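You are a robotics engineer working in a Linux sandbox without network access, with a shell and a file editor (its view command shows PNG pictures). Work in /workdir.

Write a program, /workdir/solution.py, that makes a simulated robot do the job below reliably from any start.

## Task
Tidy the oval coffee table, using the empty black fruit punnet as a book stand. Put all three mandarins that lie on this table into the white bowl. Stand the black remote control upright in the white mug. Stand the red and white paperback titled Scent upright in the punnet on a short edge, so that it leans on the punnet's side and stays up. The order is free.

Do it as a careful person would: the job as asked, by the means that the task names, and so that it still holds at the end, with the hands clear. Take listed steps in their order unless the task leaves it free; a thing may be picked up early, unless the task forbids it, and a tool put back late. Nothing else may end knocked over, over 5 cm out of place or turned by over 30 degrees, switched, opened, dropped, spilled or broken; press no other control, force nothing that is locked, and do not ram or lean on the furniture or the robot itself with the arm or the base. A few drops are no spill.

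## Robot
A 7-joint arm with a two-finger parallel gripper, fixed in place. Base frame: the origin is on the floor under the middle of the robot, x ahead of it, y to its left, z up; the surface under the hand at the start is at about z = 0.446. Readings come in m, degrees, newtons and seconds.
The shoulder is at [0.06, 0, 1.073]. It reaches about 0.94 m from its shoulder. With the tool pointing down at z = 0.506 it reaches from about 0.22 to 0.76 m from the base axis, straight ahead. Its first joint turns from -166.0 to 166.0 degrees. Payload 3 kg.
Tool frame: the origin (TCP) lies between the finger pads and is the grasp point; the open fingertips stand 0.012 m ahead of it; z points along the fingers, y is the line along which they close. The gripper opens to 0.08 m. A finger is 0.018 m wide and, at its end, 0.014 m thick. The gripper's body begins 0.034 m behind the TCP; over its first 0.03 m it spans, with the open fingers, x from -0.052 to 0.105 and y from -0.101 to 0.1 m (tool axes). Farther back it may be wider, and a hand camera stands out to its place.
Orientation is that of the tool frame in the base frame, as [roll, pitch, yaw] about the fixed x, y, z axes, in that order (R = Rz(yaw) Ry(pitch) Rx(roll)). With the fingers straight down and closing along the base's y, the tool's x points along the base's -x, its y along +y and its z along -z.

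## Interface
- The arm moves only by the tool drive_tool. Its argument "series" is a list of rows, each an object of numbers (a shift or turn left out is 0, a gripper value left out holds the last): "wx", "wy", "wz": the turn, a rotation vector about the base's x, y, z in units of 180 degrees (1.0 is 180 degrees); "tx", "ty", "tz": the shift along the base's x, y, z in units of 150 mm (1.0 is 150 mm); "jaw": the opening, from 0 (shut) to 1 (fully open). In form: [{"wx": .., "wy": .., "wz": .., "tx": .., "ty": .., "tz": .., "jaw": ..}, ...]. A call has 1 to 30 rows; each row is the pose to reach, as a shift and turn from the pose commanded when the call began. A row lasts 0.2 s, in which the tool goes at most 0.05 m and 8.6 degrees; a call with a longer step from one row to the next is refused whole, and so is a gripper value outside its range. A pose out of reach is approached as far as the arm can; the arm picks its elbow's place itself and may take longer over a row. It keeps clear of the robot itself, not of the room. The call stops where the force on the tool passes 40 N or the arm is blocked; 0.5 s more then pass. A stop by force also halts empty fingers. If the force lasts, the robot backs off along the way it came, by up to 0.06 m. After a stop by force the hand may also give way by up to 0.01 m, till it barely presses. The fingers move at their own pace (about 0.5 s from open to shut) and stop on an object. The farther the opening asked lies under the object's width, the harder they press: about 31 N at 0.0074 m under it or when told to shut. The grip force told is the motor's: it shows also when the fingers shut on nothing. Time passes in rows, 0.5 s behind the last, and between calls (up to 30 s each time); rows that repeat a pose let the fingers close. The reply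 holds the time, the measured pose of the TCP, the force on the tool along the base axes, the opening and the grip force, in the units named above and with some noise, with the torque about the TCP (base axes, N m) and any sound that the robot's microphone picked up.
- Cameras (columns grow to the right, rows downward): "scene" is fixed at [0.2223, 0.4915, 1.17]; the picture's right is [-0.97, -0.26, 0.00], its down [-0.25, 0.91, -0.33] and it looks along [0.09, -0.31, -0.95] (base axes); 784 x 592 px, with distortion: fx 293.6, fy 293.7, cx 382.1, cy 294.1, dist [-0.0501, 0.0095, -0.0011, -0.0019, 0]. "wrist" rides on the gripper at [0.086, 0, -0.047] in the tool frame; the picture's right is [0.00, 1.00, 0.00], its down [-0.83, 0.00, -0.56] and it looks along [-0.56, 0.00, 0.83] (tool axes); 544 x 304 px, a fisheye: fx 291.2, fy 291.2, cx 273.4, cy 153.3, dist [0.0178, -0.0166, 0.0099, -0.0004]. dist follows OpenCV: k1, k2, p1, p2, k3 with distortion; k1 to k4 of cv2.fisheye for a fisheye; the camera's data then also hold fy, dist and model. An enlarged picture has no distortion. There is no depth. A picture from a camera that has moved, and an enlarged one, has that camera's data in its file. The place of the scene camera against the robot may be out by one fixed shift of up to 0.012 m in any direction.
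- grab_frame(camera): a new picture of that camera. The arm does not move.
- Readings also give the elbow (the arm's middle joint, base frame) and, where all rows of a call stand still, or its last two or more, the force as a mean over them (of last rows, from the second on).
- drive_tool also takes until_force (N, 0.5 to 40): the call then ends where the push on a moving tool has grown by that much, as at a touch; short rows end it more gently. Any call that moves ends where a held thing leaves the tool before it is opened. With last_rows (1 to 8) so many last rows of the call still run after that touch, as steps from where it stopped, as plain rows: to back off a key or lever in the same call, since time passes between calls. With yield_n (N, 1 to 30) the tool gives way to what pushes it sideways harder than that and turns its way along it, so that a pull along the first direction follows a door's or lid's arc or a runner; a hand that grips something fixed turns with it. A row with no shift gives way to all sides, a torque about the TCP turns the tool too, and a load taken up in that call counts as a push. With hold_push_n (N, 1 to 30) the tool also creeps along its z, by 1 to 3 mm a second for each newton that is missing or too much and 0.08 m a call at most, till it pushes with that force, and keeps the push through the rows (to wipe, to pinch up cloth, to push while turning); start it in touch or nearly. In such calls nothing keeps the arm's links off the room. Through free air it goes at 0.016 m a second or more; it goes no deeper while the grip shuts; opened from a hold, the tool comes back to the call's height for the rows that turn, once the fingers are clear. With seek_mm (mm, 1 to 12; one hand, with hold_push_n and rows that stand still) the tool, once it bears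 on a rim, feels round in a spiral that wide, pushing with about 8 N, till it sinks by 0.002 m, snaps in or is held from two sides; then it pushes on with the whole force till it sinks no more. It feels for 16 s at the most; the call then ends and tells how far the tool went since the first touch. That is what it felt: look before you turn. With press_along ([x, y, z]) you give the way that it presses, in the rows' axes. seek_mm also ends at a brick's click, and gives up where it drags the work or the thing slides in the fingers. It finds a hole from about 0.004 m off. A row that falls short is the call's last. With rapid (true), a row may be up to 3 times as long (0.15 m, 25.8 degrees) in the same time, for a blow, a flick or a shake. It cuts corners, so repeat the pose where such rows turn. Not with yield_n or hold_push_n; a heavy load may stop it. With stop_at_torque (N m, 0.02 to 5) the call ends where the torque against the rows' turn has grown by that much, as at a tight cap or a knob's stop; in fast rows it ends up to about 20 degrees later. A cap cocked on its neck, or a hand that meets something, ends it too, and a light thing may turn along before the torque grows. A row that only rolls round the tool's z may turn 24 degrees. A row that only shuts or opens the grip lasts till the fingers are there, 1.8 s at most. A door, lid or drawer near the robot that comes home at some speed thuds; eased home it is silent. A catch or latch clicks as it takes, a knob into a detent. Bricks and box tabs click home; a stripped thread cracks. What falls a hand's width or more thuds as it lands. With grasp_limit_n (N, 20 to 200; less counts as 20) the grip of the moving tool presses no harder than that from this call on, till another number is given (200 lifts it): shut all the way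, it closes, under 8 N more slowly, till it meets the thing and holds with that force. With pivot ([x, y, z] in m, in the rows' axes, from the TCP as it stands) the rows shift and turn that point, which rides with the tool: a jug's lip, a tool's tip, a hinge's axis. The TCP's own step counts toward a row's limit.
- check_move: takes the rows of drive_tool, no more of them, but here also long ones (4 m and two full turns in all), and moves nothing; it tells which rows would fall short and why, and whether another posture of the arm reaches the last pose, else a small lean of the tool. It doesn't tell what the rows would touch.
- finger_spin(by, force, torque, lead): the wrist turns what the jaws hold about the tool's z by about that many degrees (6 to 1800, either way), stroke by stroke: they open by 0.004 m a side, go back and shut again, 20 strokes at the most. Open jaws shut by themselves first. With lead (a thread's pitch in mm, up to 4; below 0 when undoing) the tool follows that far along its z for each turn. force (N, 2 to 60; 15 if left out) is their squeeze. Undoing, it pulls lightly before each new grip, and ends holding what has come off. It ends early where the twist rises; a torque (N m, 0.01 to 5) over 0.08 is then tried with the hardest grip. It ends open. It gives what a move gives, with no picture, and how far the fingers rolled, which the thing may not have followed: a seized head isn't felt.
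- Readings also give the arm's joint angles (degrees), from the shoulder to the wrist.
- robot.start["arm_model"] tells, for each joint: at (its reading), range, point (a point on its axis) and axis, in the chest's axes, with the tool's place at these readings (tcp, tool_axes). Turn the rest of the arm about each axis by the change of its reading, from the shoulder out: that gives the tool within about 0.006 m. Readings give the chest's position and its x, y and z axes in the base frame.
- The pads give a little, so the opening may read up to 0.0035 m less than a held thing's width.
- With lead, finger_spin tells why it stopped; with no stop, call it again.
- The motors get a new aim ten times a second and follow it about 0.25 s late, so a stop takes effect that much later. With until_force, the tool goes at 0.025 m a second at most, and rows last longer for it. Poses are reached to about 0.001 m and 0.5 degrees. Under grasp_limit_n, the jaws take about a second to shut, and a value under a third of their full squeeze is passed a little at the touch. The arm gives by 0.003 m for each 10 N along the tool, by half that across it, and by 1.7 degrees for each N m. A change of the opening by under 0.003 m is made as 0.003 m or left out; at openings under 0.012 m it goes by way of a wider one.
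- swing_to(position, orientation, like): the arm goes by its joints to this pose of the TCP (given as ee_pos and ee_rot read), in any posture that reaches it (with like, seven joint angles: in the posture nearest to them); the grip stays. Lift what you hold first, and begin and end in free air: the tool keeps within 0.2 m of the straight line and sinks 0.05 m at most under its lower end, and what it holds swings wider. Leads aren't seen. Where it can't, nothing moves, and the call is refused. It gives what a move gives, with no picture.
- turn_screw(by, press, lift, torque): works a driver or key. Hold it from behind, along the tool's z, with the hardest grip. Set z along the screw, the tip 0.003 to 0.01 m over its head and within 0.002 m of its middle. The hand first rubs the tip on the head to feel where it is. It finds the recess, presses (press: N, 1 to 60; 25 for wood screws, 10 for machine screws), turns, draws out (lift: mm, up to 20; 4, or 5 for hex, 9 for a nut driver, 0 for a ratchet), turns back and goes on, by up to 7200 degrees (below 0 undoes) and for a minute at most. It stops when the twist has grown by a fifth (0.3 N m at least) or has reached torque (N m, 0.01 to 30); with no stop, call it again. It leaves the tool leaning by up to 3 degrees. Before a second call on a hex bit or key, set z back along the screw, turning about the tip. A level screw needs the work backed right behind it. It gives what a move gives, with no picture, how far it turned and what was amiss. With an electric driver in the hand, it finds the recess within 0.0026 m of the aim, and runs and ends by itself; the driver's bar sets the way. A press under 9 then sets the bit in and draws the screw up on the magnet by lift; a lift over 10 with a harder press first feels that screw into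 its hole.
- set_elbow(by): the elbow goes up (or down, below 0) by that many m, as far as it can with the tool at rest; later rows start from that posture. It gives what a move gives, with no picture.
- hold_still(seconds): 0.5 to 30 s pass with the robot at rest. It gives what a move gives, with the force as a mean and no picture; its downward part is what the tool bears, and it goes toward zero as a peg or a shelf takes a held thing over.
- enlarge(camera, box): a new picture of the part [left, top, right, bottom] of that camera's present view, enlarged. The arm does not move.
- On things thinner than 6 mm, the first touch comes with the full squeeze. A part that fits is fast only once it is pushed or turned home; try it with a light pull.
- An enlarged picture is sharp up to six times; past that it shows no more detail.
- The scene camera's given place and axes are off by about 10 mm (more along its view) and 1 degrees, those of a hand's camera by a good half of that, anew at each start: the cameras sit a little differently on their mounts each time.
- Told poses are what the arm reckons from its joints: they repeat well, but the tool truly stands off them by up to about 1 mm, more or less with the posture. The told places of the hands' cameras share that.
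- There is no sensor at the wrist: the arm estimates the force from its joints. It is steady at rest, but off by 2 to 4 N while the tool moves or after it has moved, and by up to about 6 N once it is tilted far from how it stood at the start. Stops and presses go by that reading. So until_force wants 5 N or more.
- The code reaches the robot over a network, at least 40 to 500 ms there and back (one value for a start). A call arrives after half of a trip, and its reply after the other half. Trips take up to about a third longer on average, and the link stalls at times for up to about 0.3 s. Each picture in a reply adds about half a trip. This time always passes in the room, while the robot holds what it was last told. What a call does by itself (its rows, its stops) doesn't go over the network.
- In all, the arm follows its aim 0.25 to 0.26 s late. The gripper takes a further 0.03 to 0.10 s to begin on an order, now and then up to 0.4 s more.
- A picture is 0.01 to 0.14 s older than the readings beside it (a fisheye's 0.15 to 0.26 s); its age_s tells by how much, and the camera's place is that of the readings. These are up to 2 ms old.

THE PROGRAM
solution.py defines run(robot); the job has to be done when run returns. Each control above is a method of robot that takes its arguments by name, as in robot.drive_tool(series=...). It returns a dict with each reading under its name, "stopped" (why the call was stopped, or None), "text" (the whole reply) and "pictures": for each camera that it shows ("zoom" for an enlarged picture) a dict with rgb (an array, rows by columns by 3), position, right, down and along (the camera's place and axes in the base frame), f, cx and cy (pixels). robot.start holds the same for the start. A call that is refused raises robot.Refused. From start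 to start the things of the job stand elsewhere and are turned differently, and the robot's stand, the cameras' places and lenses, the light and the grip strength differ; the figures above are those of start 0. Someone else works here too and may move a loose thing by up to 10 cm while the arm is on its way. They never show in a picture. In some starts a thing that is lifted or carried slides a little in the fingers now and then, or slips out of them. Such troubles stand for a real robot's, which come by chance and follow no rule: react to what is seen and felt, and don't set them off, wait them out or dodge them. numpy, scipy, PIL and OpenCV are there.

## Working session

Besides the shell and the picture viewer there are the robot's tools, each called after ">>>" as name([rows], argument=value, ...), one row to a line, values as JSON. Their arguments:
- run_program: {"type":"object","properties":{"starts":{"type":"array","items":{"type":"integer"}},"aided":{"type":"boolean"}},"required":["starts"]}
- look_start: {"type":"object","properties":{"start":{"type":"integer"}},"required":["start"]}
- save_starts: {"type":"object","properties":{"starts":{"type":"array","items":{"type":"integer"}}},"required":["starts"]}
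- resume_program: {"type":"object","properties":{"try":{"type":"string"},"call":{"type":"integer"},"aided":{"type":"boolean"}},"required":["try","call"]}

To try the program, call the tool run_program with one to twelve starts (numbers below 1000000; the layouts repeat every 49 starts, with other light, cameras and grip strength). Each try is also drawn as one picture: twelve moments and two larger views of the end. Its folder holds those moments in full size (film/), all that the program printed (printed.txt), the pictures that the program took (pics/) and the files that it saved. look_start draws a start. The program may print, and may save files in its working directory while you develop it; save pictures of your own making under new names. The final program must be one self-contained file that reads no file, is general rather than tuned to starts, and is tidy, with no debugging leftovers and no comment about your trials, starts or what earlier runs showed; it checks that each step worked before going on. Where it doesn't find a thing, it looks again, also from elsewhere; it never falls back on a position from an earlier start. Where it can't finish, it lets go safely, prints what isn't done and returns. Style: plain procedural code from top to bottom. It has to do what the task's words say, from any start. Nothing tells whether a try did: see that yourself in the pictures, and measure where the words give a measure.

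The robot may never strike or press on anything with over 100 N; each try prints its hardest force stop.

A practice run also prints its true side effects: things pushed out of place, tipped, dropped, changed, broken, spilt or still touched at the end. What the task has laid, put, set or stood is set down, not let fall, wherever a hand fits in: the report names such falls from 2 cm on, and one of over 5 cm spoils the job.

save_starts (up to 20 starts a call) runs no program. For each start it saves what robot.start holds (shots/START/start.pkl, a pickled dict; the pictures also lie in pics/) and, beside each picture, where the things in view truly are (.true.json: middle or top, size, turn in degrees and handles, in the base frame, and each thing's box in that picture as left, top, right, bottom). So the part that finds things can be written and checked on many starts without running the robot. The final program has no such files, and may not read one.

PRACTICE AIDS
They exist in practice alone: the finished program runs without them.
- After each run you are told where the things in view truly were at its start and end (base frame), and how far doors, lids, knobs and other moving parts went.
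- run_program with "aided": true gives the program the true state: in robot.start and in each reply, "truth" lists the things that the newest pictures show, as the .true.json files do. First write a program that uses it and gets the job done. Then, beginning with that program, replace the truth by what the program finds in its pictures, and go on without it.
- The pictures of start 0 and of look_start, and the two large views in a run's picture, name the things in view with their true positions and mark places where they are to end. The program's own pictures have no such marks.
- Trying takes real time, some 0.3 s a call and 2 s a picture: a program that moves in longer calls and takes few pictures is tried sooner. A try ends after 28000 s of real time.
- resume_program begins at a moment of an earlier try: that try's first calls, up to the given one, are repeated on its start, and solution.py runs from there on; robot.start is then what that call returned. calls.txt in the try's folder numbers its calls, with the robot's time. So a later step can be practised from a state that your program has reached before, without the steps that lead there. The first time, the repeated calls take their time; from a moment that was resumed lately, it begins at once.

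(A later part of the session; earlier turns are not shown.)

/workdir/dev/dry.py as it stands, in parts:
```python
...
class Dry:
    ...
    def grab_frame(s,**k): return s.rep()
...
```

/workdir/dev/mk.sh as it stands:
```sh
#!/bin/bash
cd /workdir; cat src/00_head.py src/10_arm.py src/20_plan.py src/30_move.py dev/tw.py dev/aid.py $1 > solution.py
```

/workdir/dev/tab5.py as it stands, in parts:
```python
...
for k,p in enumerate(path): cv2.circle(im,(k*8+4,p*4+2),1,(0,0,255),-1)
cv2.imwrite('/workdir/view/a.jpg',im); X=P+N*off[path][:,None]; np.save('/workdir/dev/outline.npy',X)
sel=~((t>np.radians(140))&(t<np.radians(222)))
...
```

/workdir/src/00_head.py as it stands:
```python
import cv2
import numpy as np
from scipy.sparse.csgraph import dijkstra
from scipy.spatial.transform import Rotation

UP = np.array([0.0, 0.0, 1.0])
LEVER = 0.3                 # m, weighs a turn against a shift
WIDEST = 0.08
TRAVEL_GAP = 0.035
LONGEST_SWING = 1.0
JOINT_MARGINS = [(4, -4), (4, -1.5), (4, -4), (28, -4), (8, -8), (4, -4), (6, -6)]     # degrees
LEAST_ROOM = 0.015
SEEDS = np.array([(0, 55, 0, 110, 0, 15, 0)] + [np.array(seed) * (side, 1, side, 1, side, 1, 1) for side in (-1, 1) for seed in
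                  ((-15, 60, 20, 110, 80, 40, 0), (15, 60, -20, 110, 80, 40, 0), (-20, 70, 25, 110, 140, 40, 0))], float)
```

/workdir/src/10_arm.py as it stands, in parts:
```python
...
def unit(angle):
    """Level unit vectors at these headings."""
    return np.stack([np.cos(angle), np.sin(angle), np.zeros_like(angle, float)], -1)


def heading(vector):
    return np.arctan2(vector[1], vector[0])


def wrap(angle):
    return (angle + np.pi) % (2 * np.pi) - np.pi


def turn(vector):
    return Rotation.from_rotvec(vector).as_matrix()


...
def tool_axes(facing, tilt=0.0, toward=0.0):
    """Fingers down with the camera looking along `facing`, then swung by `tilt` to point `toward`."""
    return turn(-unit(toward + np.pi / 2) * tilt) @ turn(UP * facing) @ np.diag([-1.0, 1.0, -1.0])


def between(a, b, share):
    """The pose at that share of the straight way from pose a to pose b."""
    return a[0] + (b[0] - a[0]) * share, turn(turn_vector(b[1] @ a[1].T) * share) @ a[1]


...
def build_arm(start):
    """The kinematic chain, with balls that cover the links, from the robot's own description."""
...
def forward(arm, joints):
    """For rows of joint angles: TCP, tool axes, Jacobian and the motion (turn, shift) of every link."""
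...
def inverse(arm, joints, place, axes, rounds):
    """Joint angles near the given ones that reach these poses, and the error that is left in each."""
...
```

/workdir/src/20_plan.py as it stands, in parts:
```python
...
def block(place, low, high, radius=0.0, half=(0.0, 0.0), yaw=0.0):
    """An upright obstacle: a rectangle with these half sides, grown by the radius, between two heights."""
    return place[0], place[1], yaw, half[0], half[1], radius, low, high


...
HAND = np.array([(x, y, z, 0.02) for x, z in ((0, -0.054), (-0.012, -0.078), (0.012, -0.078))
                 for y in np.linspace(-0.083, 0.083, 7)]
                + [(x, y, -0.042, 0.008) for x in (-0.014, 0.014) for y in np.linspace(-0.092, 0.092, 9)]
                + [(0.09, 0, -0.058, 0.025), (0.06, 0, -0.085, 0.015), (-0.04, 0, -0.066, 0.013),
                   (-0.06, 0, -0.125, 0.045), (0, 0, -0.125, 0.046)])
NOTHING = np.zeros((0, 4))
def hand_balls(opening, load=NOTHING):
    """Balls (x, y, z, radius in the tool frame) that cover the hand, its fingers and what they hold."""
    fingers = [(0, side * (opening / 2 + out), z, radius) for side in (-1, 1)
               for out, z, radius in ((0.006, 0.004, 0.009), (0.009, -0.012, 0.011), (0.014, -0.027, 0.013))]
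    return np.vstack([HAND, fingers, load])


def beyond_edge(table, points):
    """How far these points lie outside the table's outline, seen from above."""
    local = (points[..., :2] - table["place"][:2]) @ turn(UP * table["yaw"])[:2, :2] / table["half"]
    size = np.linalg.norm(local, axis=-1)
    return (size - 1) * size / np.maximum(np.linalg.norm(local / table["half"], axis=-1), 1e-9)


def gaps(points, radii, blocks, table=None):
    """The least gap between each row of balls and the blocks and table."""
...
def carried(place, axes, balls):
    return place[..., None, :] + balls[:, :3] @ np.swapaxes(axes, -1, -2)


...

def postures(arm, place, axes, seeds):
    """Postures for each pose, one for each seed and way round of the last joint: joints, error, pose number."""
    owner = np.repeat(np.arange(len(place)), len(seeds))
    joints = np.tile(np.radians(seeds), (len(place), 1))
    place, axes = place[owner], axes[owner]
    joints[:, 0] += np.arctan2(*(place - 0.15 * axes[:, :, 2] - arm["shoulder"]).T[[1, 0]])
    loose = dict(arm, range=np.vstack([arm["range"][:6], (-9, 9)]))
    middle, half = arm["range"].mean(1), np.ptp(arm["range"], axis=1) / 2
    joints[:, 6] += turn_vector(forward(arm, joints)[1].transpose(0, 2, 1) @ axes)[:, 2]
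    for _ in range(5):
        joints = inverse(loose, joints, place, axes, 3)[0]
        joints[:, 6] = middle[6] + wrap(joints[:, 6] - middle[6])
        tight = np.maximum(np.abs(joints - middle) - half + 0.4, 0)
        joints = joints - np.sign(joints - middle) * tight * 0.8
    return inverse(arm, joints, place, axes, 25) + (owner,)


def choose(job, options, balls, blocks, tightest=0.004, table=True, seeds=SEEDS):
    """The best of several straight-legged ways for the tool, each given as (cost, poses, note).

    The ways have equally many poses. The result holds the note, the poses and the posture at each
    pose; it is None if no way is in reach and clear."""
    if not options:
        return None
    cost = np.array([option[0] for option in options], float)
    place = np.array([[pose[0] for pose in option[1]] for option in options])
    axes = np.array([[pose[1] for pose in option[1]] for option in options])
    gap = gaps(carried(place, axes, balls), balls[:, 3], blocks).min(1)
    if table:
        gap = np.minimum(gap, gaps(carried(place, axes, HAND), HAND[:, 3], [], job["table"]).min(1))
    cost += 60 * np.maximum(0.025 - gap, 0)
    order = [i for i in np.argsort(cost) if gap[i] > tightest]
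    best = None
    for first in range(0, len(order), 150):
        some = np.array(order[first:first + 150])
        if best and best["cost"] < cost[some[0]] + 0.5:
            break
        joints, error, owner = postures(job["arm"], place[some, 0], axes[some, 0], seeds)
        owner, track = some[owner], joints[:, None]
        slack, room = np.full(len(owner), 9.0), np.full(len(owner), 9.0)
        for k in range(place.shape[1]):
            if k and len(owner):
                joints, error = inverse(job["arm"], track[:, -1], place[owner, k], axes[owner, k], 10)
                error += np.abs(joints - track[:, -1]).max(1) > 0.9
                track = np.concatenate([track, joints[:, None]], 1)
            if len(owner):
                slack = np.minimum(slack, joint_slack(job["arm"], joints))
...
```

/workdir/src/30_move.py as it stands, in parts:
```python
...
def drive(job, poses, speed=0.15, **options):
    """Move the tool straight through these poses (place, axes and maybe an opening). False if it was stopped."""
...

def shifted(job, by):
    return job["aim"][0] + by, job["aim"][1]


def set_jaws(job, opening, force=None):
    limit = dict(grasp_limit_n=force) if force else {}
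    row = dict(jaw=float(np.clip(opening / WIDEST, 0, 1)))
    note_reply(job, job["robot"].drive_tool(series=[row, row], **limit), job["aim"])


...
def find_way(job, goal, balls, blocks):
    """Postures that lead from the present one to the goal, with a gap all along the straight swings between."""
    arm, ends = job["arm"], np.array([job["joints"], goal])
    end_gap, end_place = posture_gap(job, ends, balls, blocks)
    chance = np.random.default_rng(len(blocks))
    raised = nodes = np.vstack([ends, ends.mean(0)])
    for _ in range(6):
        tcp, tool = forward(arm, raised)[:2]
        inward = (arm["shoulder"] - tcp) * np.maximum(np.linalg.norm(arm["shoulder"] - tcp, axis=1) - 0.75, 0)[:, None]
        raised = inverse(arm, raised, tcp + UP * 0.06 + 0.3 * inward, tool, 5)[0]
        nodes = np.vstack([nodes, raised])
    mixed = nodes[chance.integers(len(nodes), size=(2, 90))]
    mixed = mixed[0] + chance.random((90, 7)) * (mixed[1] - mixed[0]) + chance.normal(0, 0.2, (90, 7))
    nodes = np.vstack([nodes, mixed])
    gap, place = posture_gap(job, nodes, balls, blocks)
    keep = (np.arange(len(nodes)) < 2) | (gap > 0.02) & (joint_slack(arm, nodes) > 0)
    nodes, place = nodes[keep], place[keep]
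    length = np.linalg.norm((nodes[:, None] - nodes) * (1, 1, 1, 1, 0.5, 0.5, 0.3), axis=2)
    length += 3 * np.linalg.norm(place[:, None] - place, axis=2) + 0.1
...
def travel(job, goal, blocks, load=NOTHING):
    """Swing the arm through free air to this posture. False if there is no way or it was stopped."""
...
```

View /workdir/view/a.jpg

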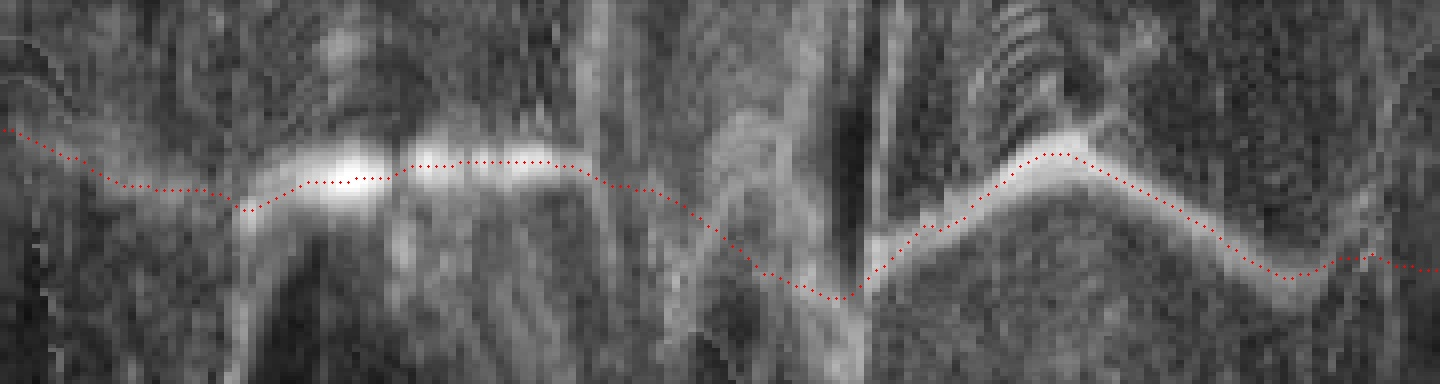

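```bash
cd /workdir && python - <<'E'
s=open('src/00_head.py').read()
s+='''GUARD = 8                   # N, ends a careful move
TOUCH = 5.5                 # N, ends a move that feels for a surface

MANDARIN = 0.0215           # radius
BOWL_SEAT = (0.0, 0.017, 0.022, 0.031, 0.034), (0.026, 0.027, 0.033, 0.051, 0.059)      # a mandarin's middle: offset, height
BOWL_INSIDE = (0.005, 0.008, 0.021, 0.042, 0.056), (0.0, 0.028, 0.04, 0.0505, 0.054)    # height, radius
BOWL_RIM, MUG_RIM, PUNNET_RIM = 0.056, 0.092, 0.088
MUG_FLOOR, PUNNET_FLOOR, CAKE_BOX = 0.008, 0.004, 0.042
HALF = dict(remote=np.array([0.0825, 0.022, 0.0085]), book=np.array([0.0935, 0.064, 0.008]))
OVERHANG = 0.052            # of the book's end, for the lower finger to get under it
BOOK_FOOT, BOOK_LEAN = 0.0345, np.radians(11)       # from the punnet's middle line; a flatter book slides down
BLOCKS = {                  # offset along the thing, half sides, rounding, bottom, top
    "mandarin": [(0, 0, 0, 0.022, 0, 0.043)],
    "bowl": [(0, 0, 0, 0.06, 0, BOWL_RIM)],
    "mug": [(0, 0, 0, 0.038, 0, MUG_RIM), (0.05, 0.013, 0, 0.007, 0, 0.082)],
    "remote": [(0, 0.0825, 0.022, 0, 0, 0.019)],
    "book": [(0, 0.0935, 0.064, 0, 0, 0.016)],
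    "punnet": [(0, 0.0675, 0.0375, 0.025, 0, PUNNET_RIM)],
    "box": [(0, 0.148, 0.093, 0, 0, CAKE_BOX)],
    "bottle": [(0, 0, 0, 0.042, 0, 0.24), (0, 0, 0, 0.025, 0, 0.32)],
    "vase": [(0, 0, 0, 0.06, 0, 0.21)],
    "tulips": [(0, 0, 0, 0.11, 0.19, 0.26), (0, 0, 0, 0.165, 0.26, 0.435)],
    "upright remote": [(0, 0, 0, 0.058, MUG_RIM, 0.18)],
    "upright book": [(0, 0.07, 0.04, 0, 0, 0.195)]}
'''
open('src/00_head.py','w').write(s)

s=open('src/10_arm.py').read()
s=s.replace('''def between(a, b, share):''','''def joined(pose, inner):
    """A pose given in the frame of another, told in the frame that this one is given in."""
    return pose[0] + pose[1] @ inner[0], pose[1] @ inner[1]


def raised(pose, by):
    return pose[0] + UP * by, pose[1]


def backed(pose, by):
    return pose[0] - pose[1][:, 2] * by, pose[1]


def swung(pose, hinge, vector):
    """The pose, turned about a line through the hinge."""
    return joined((hinge, turn(vector)), (pose[0] - hinge, pose[1]))


def between(a, b, share):''')
open('src/10_arm.py','w').write(s)

s=open('src/20_plan.py').read()
s=s.replace('''    size = np.linalg.norm(local, axis=-1)
    return (size - 1) * size / np.maximum(np.linalg.norm(local / table["half"], axis=-1), 1e-9)
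''','''    size = np.linalg.norm(local, axis=-1) + 1e-9
    edge = np.interp(np.arctan2(local[..., 1], local[..., 0]), ROUND, table["bulge"], period=2 * np.pi)
    return (size - edge) * size / (np.linalg.norm(local / table["half"], axis=-1) + 1e-9)


def edge_points(table):
    """Points on the table's outline, and the outward heading at each."""
    points = (unit(ROUND) * np.append(table["half"], 0) * table["bulge"][:, None]) @ turn(UP * table["yaw"]).T
    return table["place"] + points, heading((np.roll(points, -2, 0) - np.roll(points, 2, 0)).T) - np.pi / 2


def obstacles(job, *but):
    """Blocks for all that stands on the table, but for the named things."""
    return [block(place + unit(yaw) * ahead, place[2] + low, place[2] + high, radius, half, yaw)
            for name, (place, yaw) in job["things"].items() if name not in but
            for ahead, *half, radius, low, high in BLOCKS[name.rstrip(" 0123456789")]]
''')
s=s.replace('''def beyond_edge(''','''def lowest_tip(pose, opening):
    """The height of the fingertips' lowest corner."""
    return pose[0][2] + pose[1][2, 2] * 0.012 - np.abs(pose[1][2, :2]) @ (0.009, opening / 2 + 0.014)


def beyond_edge(''')
s=s.replace("def choose(job, options, balls, blocks, tightest=0.004, table=True, seeds=SEEDS):","def choose(job, options, balls, blocks, tightest=0.004, from_here=False):")
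s=s.replace('''    gap = gaps(carried(place, axes, balls), balls[:, 3], blocks).min(1)
    if table:
        gap = np.minimum(gap, gaps(carried(place, axes, HAND), HAND[:, 3], [], job["table"]).min(1))
''','''    gap = np.minimum(gaps(carried(place, axes, balls), balls[:, 3], blocks),
                     gaps(carried(place, axes, HAND), HAND[:, 3], [], job["table"])).min(1)
''')
s=s.replace('''        joints, error, owner = postures(job["arm"], place[some, 0], axes[some, 0], seeds)
''','''        if from_here:
            owner = np.arange(len(some))
            joints, error = inverse(job["arm"], np.tile(job["joints"], (len(some), 1)), place[some, 0], axes[some, 0], 10)
        else:
            joints, error, owner = postures(job["arm"], place[some, 0], axes[some, 0])
''')
s=s.replace('''def postures(arm, place, axes, seeds):
    """Postures for each pose, one for each seed and way round of the last joint: joints, error, pose number."""
    owner = np.repeat(np.arange(len(place)), len(seeds))
    joints = np.tile(np.radians(seeds), (len(place), 1))''','''def postures(arm, place, axes):
    """Postures for each pose, one for each seed: joints, the error that is left, and the pose's number."""
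    owner = np.repeat(np.arange(len(place)), len(SEEDS))
    joints = np.tile(np.radians(SEEDS), (len(place), 1))''')
open('src/20_plan.py','w').write(s)
s=open('src/00_head.py').read()
s=s.replace("LEVER =","ROUND = np.radians(np.arange(0, 360, 2.5))\nLEVER =")
open('src/00_head.py','w').write(s)
s=open('src/30_move.py').read()
s=s.replace("    raised = nodes = np.vstack","    higher = nodes = np.vstack").replace("forward(arm, raised)","forward(arm, higher)").replace("raised = inverse(arm, raised,","higher = inverse(arm, higher,").replace("np.vstack([nodes, raised])","np.vstack([nodes, higher])")
s=s.replace('''def shifted(job, by):
    return job["aim"][0] + by, job["aim"][1]


''','')
open('src/30_move.py','w').write(s)
E
cat > src/60_handle.py <<'E'


# ---------------------------------------------------------------- handling, whatever the thing

def outward(job, place):
    return heading(place - job["arm"]["shoulder"])


def close_in(job, name, ways, detail, opening, load=NOTHING, but=()):
    """Go to the first pose of the best of ways(job, name, detail), and fit that way to a look from there."""
    balls = hand_balls(opening, load)
    for _ in range(4):
        plan = choose(job, ways(job, name, detail), balls, obstacles(job, name, *but))
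        if not plan:
            return None
        if load is NOTHING and abs(job["opening"] - opening) > 0.002:
            set_jaws(job, opening)
        before = job["things"][name][0]
        if not travel(job, plan["joints"][0], obstacles(job), load) or not look_at(job, name, load):
            return None
        if np.linalg.norm(job["things"][name][0] - before) < 0.015:
            same = [way for way in ways(job, name, detail) if way[2] == plan["note"]]
            plan = choose(job, same, balls, obstacles(job, name, *but), 0.002, from_here=True)
            if plan:
                return plan
    return None


def ease_to(job, *poses):
    """A slow move that ends at once if the hand meets something."""
    return drive(job, poses, 0.025, until_force=GUARD)


def feel_down(job, pose, reach):
    """Go down from just over the pose till the hand or its load bears on something. False if it doesn't."""
    return ease_to(job, raised(pose, 0.004)) and not drive(job, [raised(pose, -reach)], 0.004, until_force=TOUCH)


def withdraw(job, opening, by=0.07):
    set_jaws(job, opening)
    drive(job, [backed(job["aim"], 0.03)], 0.04) and drive(job, [backed(job["aim"], by - 0.03)])


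def holds(job, width):
    return abs(job["opening"] - width) < 0.3 * width


def take(job, poses, width, force):
    """Go along these poses and shut the fingers. If the thing isn't in them then, let go and come back."""
    opening = job["opening"]
    if drive(job, poses[:-1]) and ease_to(job, poses[-1]):
        set_jaws(job, 0, force)
        if holds(job, width):
            return True
    withdraw(job, opening)
    return False


def put_back(job, plan, grasp, width, load):
    """Lay what the hand still holds where it was taken, along the plan's way from its pose number `grasp` on."""
    if holds(job, width) and travel(job, plan["joints"][-1], obstacles(job), load):
        drive(job, plan["poses"][:grasp:-1], 0.08) and ease_to(job, raised(plan["poses"][grasp], 0.002))
    if holds(job, width):
        withdraw(job, width + 0.03)


# ---------------------------------------------------------------- mandarins and bowl

def loose_mandarins(job):
    bowl = job["things"]["bowl"][0]
    return [name for name, (place, _) in job["things"].items()
            if name.startswith("mandarin") and np.linalg.norm((place - bowl)[:2]) > 0.045]


def upright_hands(job, place):
    """Orientations for the tool over this place: turned every way, and leaning outward for more reach."""
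    out = outward(job, place)
    return [(0.01 * tilt, tool_axes(out + np.radians(facing), np.radians(tilt), out))
            for facing in range(0, 360, 15) for tilt in (0, 10, 18, 26, 33)]


def mandarin_ways(job, name, _):
    place = job["things"][name][0]
    ways = []
    for i, (cost, axes) in enumerate(upright_hands(job, place)):
        for short in (0.0, 0.005):
            across = axes[:, 0] * (axes[:, 0] @ unit(outward(job, place)))
            pose = place + UP * (MANDARIN - 0.001) - axes[:, 2] * 0.004 - across * short, axes
            if lowest_tip(pose, 0.066) > place[2] + 0.003:
                ways.append((cost + 200 * short + abs(axes[2, 1]),
                             [backed(pose, 0.11), backed(pose, 0.04), pose, raised(pose, 0.07)], (i, short)))
    return ways


def bowl_ways(job, name, _):
    """Ways to let a mandarin go just over a free seat by the bowl's wall."""
    bowl = job["things"][name][0]
    inside = [place + UP * MANDARIN for other, (place, _) in job["things"].items()
              if other.startswith("mandarin") and other not in loose_mandarins(job)]
    hands = upright_hands(job, bowl)
    axes = np.array([hand[1] for hand in hands])
    lifts = np.arange(0.002, 0.021, 0.002)
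    corners = np.array([(x, side * y, z) for x in (-0.009, 0, 0.009) for side in (-1, 1)
                        for y, z in ((0.025, 0.012), (0.038, 0.012), (0.041, -0.004), (0.046, -0.018))])
    offsets = np.arange(0.016 + 0.005 * len(inside), 0.0345, 0.001)
    ways = []
    for bearing in range(0, 360, 15):
        seats = bowl + unit(np.radians(bearing)) * offsets[:, None] + UP * np.interp(offsets, *BOWL_SEAT)[:, None]
        seats = [seat for seat in seats if all(np.linalg.norm(seat - other) > 2 * MANDARIN - 0.001 for other in inside)]
        if not seats:
            continue
        tcp = seats[0] + UP * lifts[:, None, None] - axes[:, :, 2] * 0.004
        points = carried(tcp, axes, corners) - bowl
        radius = np.hypot(points[..., 0], points[..., 1])
        clear = (points[..., 2] > BOWL_RIM + 0.002) | (radius < np.interp(points[..., 2], *BOWL_INSIDE)) | (radius > 0.063)
        for other in inside:
            clear &= np.linalg.norm(points + bowl - other, axis=-1) > MANDARIN + 0.001
        clear = clear.all(-1) & (gaps(carried(tcp, axes, HAND), HAND[:, 3], [block(bowl, 0, bowl[2] + BOWL_RIM, 0.06)]) > 0.004)
        for i in np.flatnonzero(clear.any(0)):
            lift = np.argmax(clear[:, i])
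            pose = tcp[lift, i], axes[i]
            hover = backed((bowl + UP * 0.05, axes[i]), 0.13)
            ways.append((hands[i][0] + 80 * lifts[lift] + 100 * (seats[0] - bowl)[2],
                         [hover, raised(pose, 0.04), pose], (bearing, i)))
    return ways


def mandarin_to_bowl(job, name):
    load = np.array([(0, 0, 0.004, MANDARIN)])
    inside = [other for other in job["things"] if other.startswith("mandarin") and other not in loose_mandarins(job)]
    if not choose(job, bowl_ways(job, "bowl", None), hand_balls(0.05), obstacles(job, "bowl", name, *inside)):
        return
    pick = close_in(job, name, mandarin_ways, None, 0.066)
    if not pick or not take(job, pick["poses"][:3], 2 * MANDARIN, 20):
        return
    del job["things"][name]
    plan = drive(job, pick["poses"][3:], 0.08) and close_in(job, "bowl", bowl_ways, None, 0.05, load, inside)
    if plan and drive(job, plan["poses"][:2], 0.1):
        ease_to(job, plan["poses"][2])
        set_jaws(job, job["opening"] + 0.008)
        drive(job, plan["poses"][1:2], 0.04) and drive(job, plan["poses"][:1])
    else:
        put_back(job, pick, 2, 2 * MANDARIN, load)


def hook_ways(job, name, _):
    """Ways to roll a mandarin nearer with the far one of the wide open fingers."""
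    place = job["things"][name][0]
    ways = []
    for skew, tilt, side, behind in product((0, -15, 15, -30, 30), (12, 16, 20, 24), (-1, 1), (25, 35, 45, 60, 75)):
        out, angle = outward(job, place) + np.radians(skew), np.radians(behind)
        axes = tool_axes(out + side * np.pi / 2, np.radians(tilt), out)
        edge = place + UP * (MANDARIN - 0.001) + (unit(out) * np.sin(angle) + UP * np.cos(angle)) * (MANDARIN + 0.002)
        hook = edge - axes[:, 1] * np.sign(axes[:, 1] @ unit(out)) * WIDEST / 2 - axes[:, 2] * 0.012, axes
        room = lowest_tip(hook, WIDEST) - place[2] - 0.003
        end = hook[0] - unit(out) * 0.05 - UP * min(room, 0.012), axes
        path = np.array([place + UP * MANDARIN - unit(out) * back for back in (0.02, 0.04, 0.06)])
        if room > 0 and gaps(path, MANDARIN, obstacles(job, name)) > 0.004:
            ways.append((abs(skew) / 30 - behind / 15, [backed(hook, 0.11), raised(hook, 0.025), hook, end, raised(end, 0.07)],
                         (skew, tilt, side, behind)))
    return ways


def hook_mandarin(job, name):
    plan = close_in(job, name, hook_ways, None, WIDEST)
    if plan:
        if drive(job, plan["poses"][:2]):
            ease_to(job, plan["poses"][2])
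            drive(job, plan["poses"][3:4], 0.025, until_force=2 * GUARD)
        drive(job, [raised(job["aim"], 0.07)], 0.08)


def bowl_too_far(job):
    """By how much the bowl has to come nearer for the hand to reach all its seats."""
    bowl = job["things"]["bowl"][0]
    out = outward(job, bowl)
    ways = [(1000 * shift, [(bowl + UP * 0.048 + unit(out) * (0.016 - shift), tool_axes(out + facing, 0.35, out))], shift)
            for shift in np.arange(0, 0.2, 0.004) for facing in (0, np.pi)]
    plan = choose(job, ways, hand_balls(0.05), [])
    return plan["note"] if plan else 0.0


def pull_ways(job, name, shift):
    """Ways to pinch the bowl's near wall and slide it toward the robot."""
    bowl = job["things"][name][0]
    ways = []
    for course in (0, -20, 20, -40, 40, -55, 55):
        move = -unit(outward(job, bowl) + np.radians(course)) * shift / np.cos(np.radians(course))
        path = bowl + np.linspace(0.2, 1, 5)[:, None] * move + UP * 0.01
        if gaps(path, 0.06, obstacles(job, name)) < 0.003 or beyond_edge(job["table"], path[-1]) > -0.045:
            continue
        for skew, tilt, side, opening in product((0, -20, 20, -40, 40), (12, 17, 22), (-1, 1), (0.024, 0.05, WIDEST)):
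            out = outward(job, bowl) + np.radians(skew)
            axes = tool_axes(out + side * np.pi / 2, np.radians(tilt), out)
            wall = bowl - unit(out) * 0.055 + UP * (BOWL_RIM - 0.001)
            astride = wall + axes[:, 1] * np.sign(axes[:, 1] @ unit(out)) * (0.01 - opening / 2), axes
            pinch = wall - unit(out) * (opening / 2 - 0.012), axes
            poses = [backed((bowl - unit(out) * 0.05 + UP * 0.05, axes), 0.11), raised(astride, 0.03), astride, pinch,
                     (wall + move, axes)]
            ways.append((20 * opening + abs(skew) / 40 + abs(course) / 30 + abs(tilt - 17) / 15, poses,
                         (course, skew, tilt, side, opening)))
    return ways


def pull_bowl(job, shift):
    for opening in (0.024, 0.05, WIDEST):
        plan = close_in(job, "bowl", pull_ways_at, (shift, opening), opening)
        if plan:
            break
    else:
        return
    job.setdefault("bowl home", job["things"]["bowl"][0])
    if drive(job, plan["poses"][:2]) and ease_to(job, plan["poses"][2]):
        steps = [between(*plan["poses"][2:4], share) + (opening + (0.016 - opening) * share,) for share in np.linspace(0, 1, 9)[1:]]
        if drive(job, steps, 0.03):
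            set_jaws(job, 0, 20)
            drive(job, plan["poses"][4:], 0.025, until_force=2 * GUARD)
    withdraw(job, 0.022)


def pull_ways_at(job, name, detail):
    return [way for way in pull_ways(job, name, detail[0]) if way[2][-1] == detail[1]]


def push_ways(job, name, home):
    """Ways to push the bowl back to its place with two fingers."""
    bowl = job["things"][name][0]
    course = heading(home - bowl)
    ways = []
    for short, tilt, facing in product((0.004, 0.015, 0.025), (0, 10, 20, 30), (0, np.pi)):
        axes = tool_axes(course + facing, np.radians(tilt), course)
        behind = UP * 0.05 - unit(course) * (0.061 + 0.005 * (tilt == 0))
        begin, end = (bowl + behind - unit(course) * 0.008, axes), (home + behind - unit(course) * short, axes)
        ways.append((40 * short + abs(tilt - 15) / 20, [backed((bowl + UP * 0.05 - unit(course) * 0.03, axes), 0.13),
                                                       backed(begin, 0.04), begin, end], (short, tilt, facing)))
    return ways


def push_bowl_back(job):
    inside = [other for other in job["things"] if other.startswith("mandarin") and other not in loose_mandarins(job)]
    plan = close_in(job, "bowl", push_ways, job["bowl home"], 0.05, but=inside)
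    if plan:
        drive(job, plan["poses"][:2]) and ease_to(job, *plan["poses"][2:])
        drive(job, [(job["aim"][0] + plan["poses"][2][0] - plan["poses"][3][0], job["aim"][1])], 0.04)
        drive(job, [backed(job["aim"], 0.07)])


# ---------------------------------------------------------------- flat things

def lying(name, place, yaw):
    """The frame in the middle of a flat thing that lies here: x toward its head end, z up."""
    return place + UP * HALF[name][2], turn(UP * yaw)


def standing(name, foot, face, end):
    """Its frame when it stands on this spot with that end up and its front toward that heading."""
    return foot + UP * HALF[name][0], np.stack([UP * end, np.cross(unit(face), UP * end), unit(face)], 1)


def flat_balls(name, grip=(np.zeros(3), np.eye(3))):
    """Balls along the outline of a flat thing, in its own frame or in that of the tool that has this grip on it."""
    half = HALF[name] - 0.008
    xs, ys = np.linspace(-half[0], half[0], 9), np.linspace(-half[1], half[1], int(half[1] / 0.012) + 1)
    points = np.array([(x, y, 0) for x in xs for y in ys if x in xs[[0, -1]] or y in ys[[0, -1]]])
    return np.column_stack([(points - grip[0]) @ grip[1], np.full(len(points), 0.011)])


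def flat_paths(job, name, goal):
    """Clear paths of frames on which a flat thing can slide to the goal, each with its cost."""
    place, yaw = job["things"][name]
    share = np.linspace(0, 1, 9)
    early, late = np.minimum(2 * share, 1), np.maximum(2 * share - 1, 0)
    least = wrap(goal[1] - yaw)
    balls, blocks = flat_balls(name), obstacles(job, name)
    paths = []
    for i, (shift, spin) in enumerate(((share, share), (early, late), (late, early))):
        for j, angle in enumerate((least, least - 2 * np.pi * np.sign(least))[:1 + (abs(least) > 2)]):
            places = place + (goal[0] - place) * shift[:, None] + UP * HALF[name][2]
            axes = turn((yaw + angle * spin)[:, None] * UP)
            gap = gaps(carried(places, axes, balls), balls[:, 3], blocks)
            if gap[1:].min() > min(gap[0], 0.012) - 0.002:
                paths.append((0.1 * i + 0.3 * abs(angle) + 20 * max(0.03 - gap[1:].min(), 0), list(zip(places, axes)), (i, j)))
    return paths


def slide_ways(job, name, goal):
    """Ways to slide the remote, held by its sides, or the book, under two fingertips."""
    ways = []
    turns = (0, np.pi) if name == "remote" else (0, np.pi, np.pi / 2, -np.pi / 2)
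    for (cost, frames, path), facing, tilt, along in product(flat_paths(job, name, goal), turns, (0, -20, 20, -35, 35),
                                                             (0, -0.025, 0.025)):
        axes = tool_axes(facing, np.radians(tilt), facing)
        tips = HALF[name][2] if name == "book" else 0.0025 - HALF[name][2]
        grip = np.array([along, 0, tips - lowest_tip((np.zeros(3), axes), 0)]), axes
        poses = [joined(frame, grip) for frame in frames]
        fingers = np.array([poses[-1][0] + poses[-1][1] @ (0, side * 0.042, 0.012) for side in (-1, 1)])
        if beyond_edge(job["table"], fingers).max() < -0.012:
            hover = backed(joined(frames[0], (np.zeros(3), axes)), 0.2 if name == "book" else 0.15)
            ways.append((cost + abs(tilt) / 35 + 15 * abs(along), [hover, backed(poses[0], 0.035)] + poses,
                         (path, facing, tilt, along)))
    return ways


def slide_for_grasp(job, name, goals, ways, grips, opening):
    """Slide a flat thing to the best of the goals (cost, place, yaw), one where it can be grasped."""
    now = job["things"][name]
    options = []
    for i, (cost, *goal) in enumerate(goals):
        paths = flat_paths(job, name, goal)
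        if paths:
            cost += min(path[0] for path in paths) + 3 * np.linalg.norm(goal[0] - now[0])
            there = dict(job, things={**job["things"], name: goal})
            options += [(cost + way[0], way[1], i) for way in ways(there, name, grips)]
    for _ in range(8):
        grasp = choose(job, options, hand_balls(opening), obstacles(job, name), 0.012)
        if not grasp:
            return
        plan = close_in(job, name, slide_ways, goals[grasp["note"]][1:], 0.07)
        if plan:
            break
        options = [option for option in options if option[2] != grasp["note"]]
    else:
        return
    poses = plan["poses"]
    if name == "remote":
        if take(job, poses[:3], 2 * HALF[name][1], 20):
            drive(job, [raised(pose, 0.001) for pose in poses[2:]], 0.06)
            withdraw(job, 0.06)
    else:
        if drive(job, poses[:2]) and feel_down(job, poses[2], 0.006):
            press = job["pose"][0][2] - poses[2][0][2] - 0.0035
            drive(job, [raised(poses[2], press)], 0.004) and drive(job, [raised(pose, press) for pose in poses[3:]], 0.05)
        drive(job, [raised(job["aim"], 0.012)], 0.02) and drive(job, [raised(job["aim"], 0.06)])


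# ---------------------------------------------------------------- remote and mug

def remote_grip(end, pitch):
    """A slanting grip near one end, such that the hand slants the other way once the remote hangs upright."""
    axes = tool_axes(np.pi * (end < 0), np.radians(90 - pitch), np.pi * (end > 0))
    return np.array([end * 0.045, 0, 0.002 - HALF["remote"][2] - lowest_tip((np.zeros(3), axes), 0)]), axes


def mug_ways(job, name, held):
    grip, end = held
    ways = []
    for face in range(0, 360, 15):
        pose = joined(standing("remote", job["things"][name][0] + UP * MUG_FLOOR, np.radians(face), end), grip)
        ways.append((0, [raised(pose, MUG_RIM + 0.025), raised(pose, 0.05), pose, backed(pose, 0.05)], face))
    return [way for way in ways if gaps(carried(*way[1][2], HAND), HAND[:, 3], obstacles(job)) > 0.005]


def remote_ways(job, name, grips):
    frame = lying(name, *job["things"][name])
    ways = []
    for cost, end, pitch in grips:
        pose = joined(frame, remote_grip(end, pitch))
        ways.append((cost, [backed(raised(pose, 0.06), 0.05), backed(pose, 0.035), pose, raised(pose, 0.06)], (end, pitch)))
    return ways


def remote_to_mug(job):
    grips = []
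    for end, pitch in product((1, -1), (42, 48, 55, 63)):
        plan = choose(job, mug_ways(job, "mug", (remote_grip(end, pitch), end)), hand_balls(0.06), obstacles(job, "mug", "remote"))
        if plan:
            grips.append((plan["cost"], end, pitch))
    heads = [grip for grip in grips if grip[1] > 0]
    if not choose(job, remote_ways(job, "remote", heads), hand_balls(0.066), obstacles(job, "remote")):
        place, yaw = job["things"]["remote"]
        spots = [place] + [place + unit(angle) * far for far in (0.04, 0.08, 0.13, 0.19) for angle in ROUND[::16]]
        goals = [(0, spot, yaw + angle) for spot in spots if beyond_edge(job["table"], spot) < -0.07 for angle in ROUND[::8]]
        calls = job["reply"]
        slide_for_grasp(job, "remote", goals, remote_ways, sorted(heads)[:2], 0.066)
        if job["reply"] is not calls:
            return
        heads = grips
    pick = close_in(job, "remote", remote_ways, heads, 0.066)
    width = 2 * HALF["remote"][1]
    if not pick or not take(job, pick["poses"][:3], width, 200):
        return
    del job["things"]["remote"]
    grip, end = remote_grip(*pick["note"]), pick["note"][0]
    load = flat_balls("remote", grip)
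    plan = drive(job, pick["poses"][3:], 0.06) and close_in(job, "mug", mug_ways, (grip, end), width, load)
    if plan and drive(job, plan["poses"][:1]):
        feel_down(job, plan["poses"][2], 0.008)
        if job["pose"][0][2] < plan["poses"][2][0][2] + 0.03:
            return withdraw(job, 0.064, 0.09)
        drive(job, plan["poses"][:1], 0.06)
    put_back(job, pick, 2, width, load)


# ---------------------------------------------------------------- book and punnet

def book_grip(end, side, skew):
    """A grip on the covers in the middle of one short edge, the fingers pointing along the book but for the skew."""
    ahead = np.pi * (end > 0) + np.radians(skew)
    return np.array([end * (HALF["book"][0] - 0.018), 0, 0]), tool_axes(ahead + side * np.pi / 2, np.pi / 2, ahead)


def punnet_ways(job, name, held):
    grip, end = held
    place, yaw = job["things"][name]
    ways = []
    for wall, front in product((-np.pi / 2, np.pi / 2), (0, np.pi)):
        side = unit(yaw + wall)
        foot = place + UP * PUNNET_FLOOR + side * BOOK_FOOT
        pose = joined(standing("book", foot, yaw + wall + front, end), grip)
        leaning = swung(pose, foot + side * HALF["book"][2], np.cross(UP, side) * BOOK_LEAN)
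        ways.append((0.3 * (front == 0) + 0.2 * beyond_edge(job["table"], foot + side * 0.2) / 0.1,
                     [raised(pose, PUNNET_RIM + 0.025), raised(pose, 0.05), pose, leaning, backed(leaning, 0.07)], (wall, front)))
    return ways


def scoop_ways(job, name, grips):
    """Ways to get a finger under the end that overhangs, raise the book on its far edge and stand it up."""
    place, yaw = job["things"][name]
    ways = []
    for (cost, end, side, skew), pitch in product(grips, (20, 28, 36)):
        out = unit(yaw) * end
        near, far, hinge = place + out * HALF[name][0], place - out * HALF[name][0], np.cross(out, UP)
        if not OVERHANG - 0.012 < beyond_edge(job["table"], near) < OVERHANG + 0.02:
            continue
        flat = joined(lying(name, place, yaw), book_grip(end, side, skew))
        held = swung(flat, far, hinge * np.radians(pitch))
        over = turn(hinge * np.radians(pitch)) @ UP
        under = backed((swung(flat, near, hinge * np.radians(pitch))[0] + over * 0.015, held[1]), 0)
        lifts = [raised(swung(flat, far, hinge * np.radians(angle)), 0.012) for angle in np.linspace(pitch, 90, 5)]
        back = under[0] + out * 0.045, under[1]
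        ways.append((cost + (pitch - 20) / 30, [back, back, under, held] + lifts + [raised(lifts[-1], 0.05)],
                     (end, side, skew, pitch)))
    return ways


def book_to_punnet(job):
    grips = []
    for end, side, skew in product((1, -1), (1, -1), (0, -12, 12)):
        plan = choose(job, punnet_ways(job, "punnet", (book_grip(end, side, skew), end)), hand_balls(0.05),
                      obstacles(job, "punnet", "box", "book"))
        if plan:
            grips.append((plan["cost"] + abs(skew) / 8 + 2.5 * (end < 0), end, side, skew))
    grips = [grip for grip in grips if grip[0] - 2.5 * (grip[1] < 0) < min(grips)[0] + 1]
    if not choose(job, scoop_ways(job, "book", grips), hand_balls(0.055), obstacles(job, "book")):
        goals = [(abs(askew) * 2, point + unit(out + askew) * (OVERHANG / np.cos(askew) - HALF["book"][0]), out + askew + flip)
                 for point, out in zip(*edge_points(job["table"])) if np.cos(out - outward(job, point)) < 0.1
                 for askew in (0, -0.25, 0.25) for flip in (0, np.pi)]
        return slide_for_grasp(job, "book", goals, scoop_ways, grips, 0.055)
    pick = close_in(job, "book", scoop_ways, grips, 0.055)
    if not pick:
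        return
    poses, width = pick["poses"], 2 * HALF["book"][2]
    steps = [between(*poses[2:4], share) + (0.055 - 0.033 * share,) for share in np.linspace(0, 1, 13)[1:]]
    if drive(job, poses[:2]) and ease_to(job, poses[2]) and drive(job, steps, 0.04):
        set_jaws(job, 0, 200)
    if not holds(job, width):
        drive(job, [poses[2] + (0.055,), poses[1]], 0.04)
        return
    del job["things"]["book"]
    grip, end = book_grip(*pick["note"][:3]), pick["note"][0]
    load = flat_balls("book", grip)
    plan = drive(job, poses[4:], 0.1) and close_in(job, "punnet", punnet_ways, (grip, end), width, load, ["box"])
    if plan and drive(job, plan["poses"][:1]):
        feel_down(job, plan["poses"][2], 0.012)
        higher = job["pose"][0][2] - plan["poses"][2][0][2]
        if higher < 0.025:
            drive(job, [raised(plan["poses"][3], higher)], 0.03)
            for opening in (0.021, 0.028):
                set_jaws(job, opening)
            return withdraw(job, 0.05)
        drive(job, plan["poses"][:1], 0.06)
    put_back(job, pick, 3, width, load)
E
cat > src/70_run.py <<'E'


# ---------------------------------------------------------------- the job

def next_steps(job):
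    """What is still to do, in the order in which it is best tried."""
    things, loose = job["things"], loose_mandarins(job)
    steps = []
    shift = bowl_too_far(job) if loose else 0
    if shift and len(loose) == 3:
        steps.append((pull_bowl, shift + 0.004))
    else:
        loose.sort(key=lambda name: np.linalg.norm(things[name][0] - things["bowl"][0]))
        steps += [(mandarin_to_bowl, name) for name in loose]
    steps += [(hook_mandarin, name) for name in loose
              if not choose(job, mandarin_ways(job, name, None), hand_balls(0.066), obstacles(job, name))]
    if not loose and np.linalg.norm(job.get("bowl home", things["bowl"][0]) - things["bowl"][0]) > 0.03:
        steps.append((push_bowl_back,))
    steps += [(step,) for name, step in (("remote", remote_to_mug), ("book", book_to_punnet)) if name in things]
    return steps


def run(robot):
    job = dict(robot=robot, arm=build_arm(robot.start), things={})
    note_reply(job, robot.start)
    first_survey(job)
    for _ in range(25):
        steps = next_steps(job)
        before = job["reply"]
        for step, *details in steps:
            print("STEP", step.__name__, details, job["reply"]["time"])
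            step(job, *details)
            if job["reply"] is not before:
                break
        else:
            break
        survey(job)
    print("LEFT", [step[0].__name__ for step in next_steps(job)], loose_mandarins(job))
E
sed -i 's/^import cv2/from itertools import combinations, product\n\nimport cv2/' src/00_head.py
cat > dev/aidlook.py <<'E'


import pickle
np.set_printoptions(precision=3,suppress=True,linewidth=170)
OUTLINE=np.array(@OUTLINE@)
LOG=[]
_note=note_reply
def note_reply(job,reply,aim=None):
    if reply['stopped'] and 'as much as was asked' not in reply['stopped']: print('  STOP',reply['time'],reply['ee_pos'],reply['stopped'][:110])
    return _note(job,reply,aim)
def view_pose(target,distance,facing,lean):
    axes=tool_axes(facing,lean-np.radians(34),facing); along=unit(facing)*np.sin(lean)-UP*np.cos(lean)
    return target-along*distance-axes@np.array([0.086,0,-0.047]),axes
def shot(job,tag,load=NOTHING):
    note_reply(job,job['robot'].hold_still(seconds=0.5),job['aim'])
    r=job['robot'].enlarge(camera='wrist',box=[0,0,544,304]) if len(load)>1 else job['robot'].grab_frame(camera='wrist')
    T=[x for x in r['truth'] if 'button' not in x['name']]
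    LOG.append(dict(tag=tag,pic=list(r['pictures'].values())[-1],pose=job['pose'],opening=job['opening'],truth=T,load=load,time=job['reply']['time'],things=dict(job['things'])))
    if not hasattr(job['robot'],'T'): pickle.dump(LOG,open('log.pkl','wb'))
    return T
def set_things(job,T):
    th=job['things']; z=job['table']['place'][2]
    for x in T:
        n=x['name']; c=np.array(x['centre']); y=np.radians(x['yaw']); foot=np.array([c[0],c[1],z])
        if n=='rice bowl': th['bowl']=foot,y
        if n=='mug': th['mug']=foot-unit(y)*0.0155,y
        if n=='fruit punnet': th['punnet']=foot+UP*CAKE_BOX,y
        if n=='television remote' and job.get('held')!='remote':
            th.pop('remote',0); th.pop('upright remote',0)
            if x['tilt']<20 or x['tilt']>160: th['remote']=foot,y+np.pi/2
            else: th['upright remote']=th['mug'] if 'mug' in th else (foot,0)
        if n=='paperback' and job.get('held')!='book':
            th.pop('book',0); th.pop('upright book',0)
            if x['tilt']<20 or x['tilt']>160: th['book']=foot,y+np.pi
            else: th['upright book']=foot+UP*CAKE_BOX,th['punnet'][1]
def first_survey(job):
    T=job['robot'].start['truth']; p=[x for x in T if x['name']=='fruit punnet'][0]; c=np.array(p['centre']); z=c[2]-0.086; a=np.radians(p['yaw']+71)
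    f=lambda u,v: np.array([c[0],c[1],z])+unit(a)*u+unit(a+np.pi/2)*v
    real=dict(place=f(0.495,0.038),yaw=a+0.08,half=np.array([0.585,0.29]),bulge=OUTLINE); S=job['arm']['shoulder']
    LOG.append(dict(tag='start',pic=job['robot'].start['pictures']['wrist'],scene=job['robot'].start['pictures']['scene'],table=real,truth=T,pose=job['pose'],opening=job['opening'],load=NOTHING,time=0))
    drive(job,[raised(job['aim'],0.98-job['pose'][0][2])],0.2); az=outward(job,job['pose'][0])
    job['table']=dict(place=UP*0.9,yaw=0,half=np.array([2.,2.]),bulge=OUTLINE)
    for d,fc in ((-30,0),(-10,-60),(10,60),(30,0)):
        b=choose(job,[(0,[view_pose(np.array([S[0],S[1],0.45])+unit(az+np.radians(d))*0.56,0.63,az+np.radians(d+fc),np.radians(15))],0)],hand_balls(0.08),[])
        if b and travel(job,b['joints'][0],[]): shot(job,'rough')
    job['far']=real
    overview(job,(0.38,0.12,-0.14,-0.4),'first')
    job['table']=real
    job['things'].update(box=(f(0.021,-0.031),np.radians(p['yaw']+4)),bottle=(f(0.68,0.175),0),vase=(f(0.82,0.02),0),tulips=(f(0.83,0.045),0))
    set_things(job,T); update(job,T)
def overview(job,us,tag):
    t=job['far']; T={}
    for u in us:
        target=t['place']+unit(t['yaw'])*u+unit(t['yaw']+np.pi/2)*0.04
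        b=choose(job,[(k,[view_pose(target,0.62,t['yaw']+np.pi/2,np.radians(8+8*k))],0) for k in range(3)],hand_balls(0.08),obstacles(job),0.03)
        if b and travel(job,b['joints'][0],obstacles(job)): T.update({(x['name'],tuple(np.round(x['centre'],2))):x for x in shot(job,tag)})
        else: print('  no overview',u,bool(b))
    return list(T.values())
def update(job,T):
    th=job['things']
    for n in [n for n in th if n.startswith('mandarin')]: del th[n]
    for i,x in enumerate([x for x in T if x['name']=='mandarin']): th['mandarin %d'%i]=np.array(x['centre'])-UP*0.0205,0.0
def survey(job):
    if abs(job['opening']-0.08)>0.002: set_jaws(job,0.08)
    us=(0.1,-0.25) if (job['pose'][0]-job['table']['place'])@unit(job['table']['yaw'])>-0.07 else (-0.25,0.1)
    T=overview(job,us,'over'); set_things(job,T); update(job,T); th=job['things']; z=job['table']['place'][2]
    print('   state',{n[-1]:((th[n][0]-th['bowl'][0]+UP*0.0205)*1000).round().astype(int).tolist() for n in th if n.startswith('mand')},[(x['name'][-6:],x['centre'][:2],x['yaw'],x['tilt']) for x in T if x['name'] in('television remote','paperback','rice bowl')])
def look_at(job,name,load=NOTHING):
    T=shot(job,name,load); th=job['things']
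    if name.startswith('mandarin'):
        M=[np.array(x['centre'])-UP*0.0205 for x in T if x['name']=='mandarin']
        if not M: return False
        th[name]=min(M,key=lambda p:np.linalg.norm(p-th[name][0])),0.0; return True
    full=dict(bowl='rice bowl',mug='mug',remote='television remote',book='paperback',punnet='fruit punnet')[name]
    if load is not NOTHING:
        for x in T:
            q=(np.array(x['centre'])-job['pose'][0])@job['pose'][1]
            if x['name'] in('mandarin','television remote','paperback') and np.linalg.norm(q)<0.1: print('   in hand',x['name'],(q*1000).round(),x['tilt'],x['foot_top_z'],job['opening'])
    X=[x for x in T if x['name']==full]; set_things(job,X)
    if not X: print('  not in view',name)
    return name in th
E
python - <<'E'
import numpy as np
from scipy.ndimage import gaussian_filter1d as g
X=np.load('/workdir/dev/outline.npy')/[0.585,0.29]; a=np.arctan2(X[:,1],X[:,0]); r=np.linalg.norm(X,axis=1)
R=np.radians(np.arange(0,360,2.5)); b=np.interp(R,a,r,period=2*np.pi); b[(R<0.5)|(R>6.0)]=1.0; b[(R>2.5)&(R<3.7)]=1.0; b=g(b,1.5,mode='wrap')
s=open('/workdir/dev/aidlook.py').read().replace('@OUTLINE@',str(b.round(3).tolist())); open('/workdir/dev/aidlook.py','w').write(s)
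E
cat > dev/mka.sh <<'E'
#!/bin/bash
cd /workdir; cat src/00_head.py src/10_arm.py src/20_plan.py src/30_move.py dev/aidlook.py src/60_handle.py src/70_run.py $1 > solution.py
E
bash dev/mka.sh
```

```text
(no output)
```

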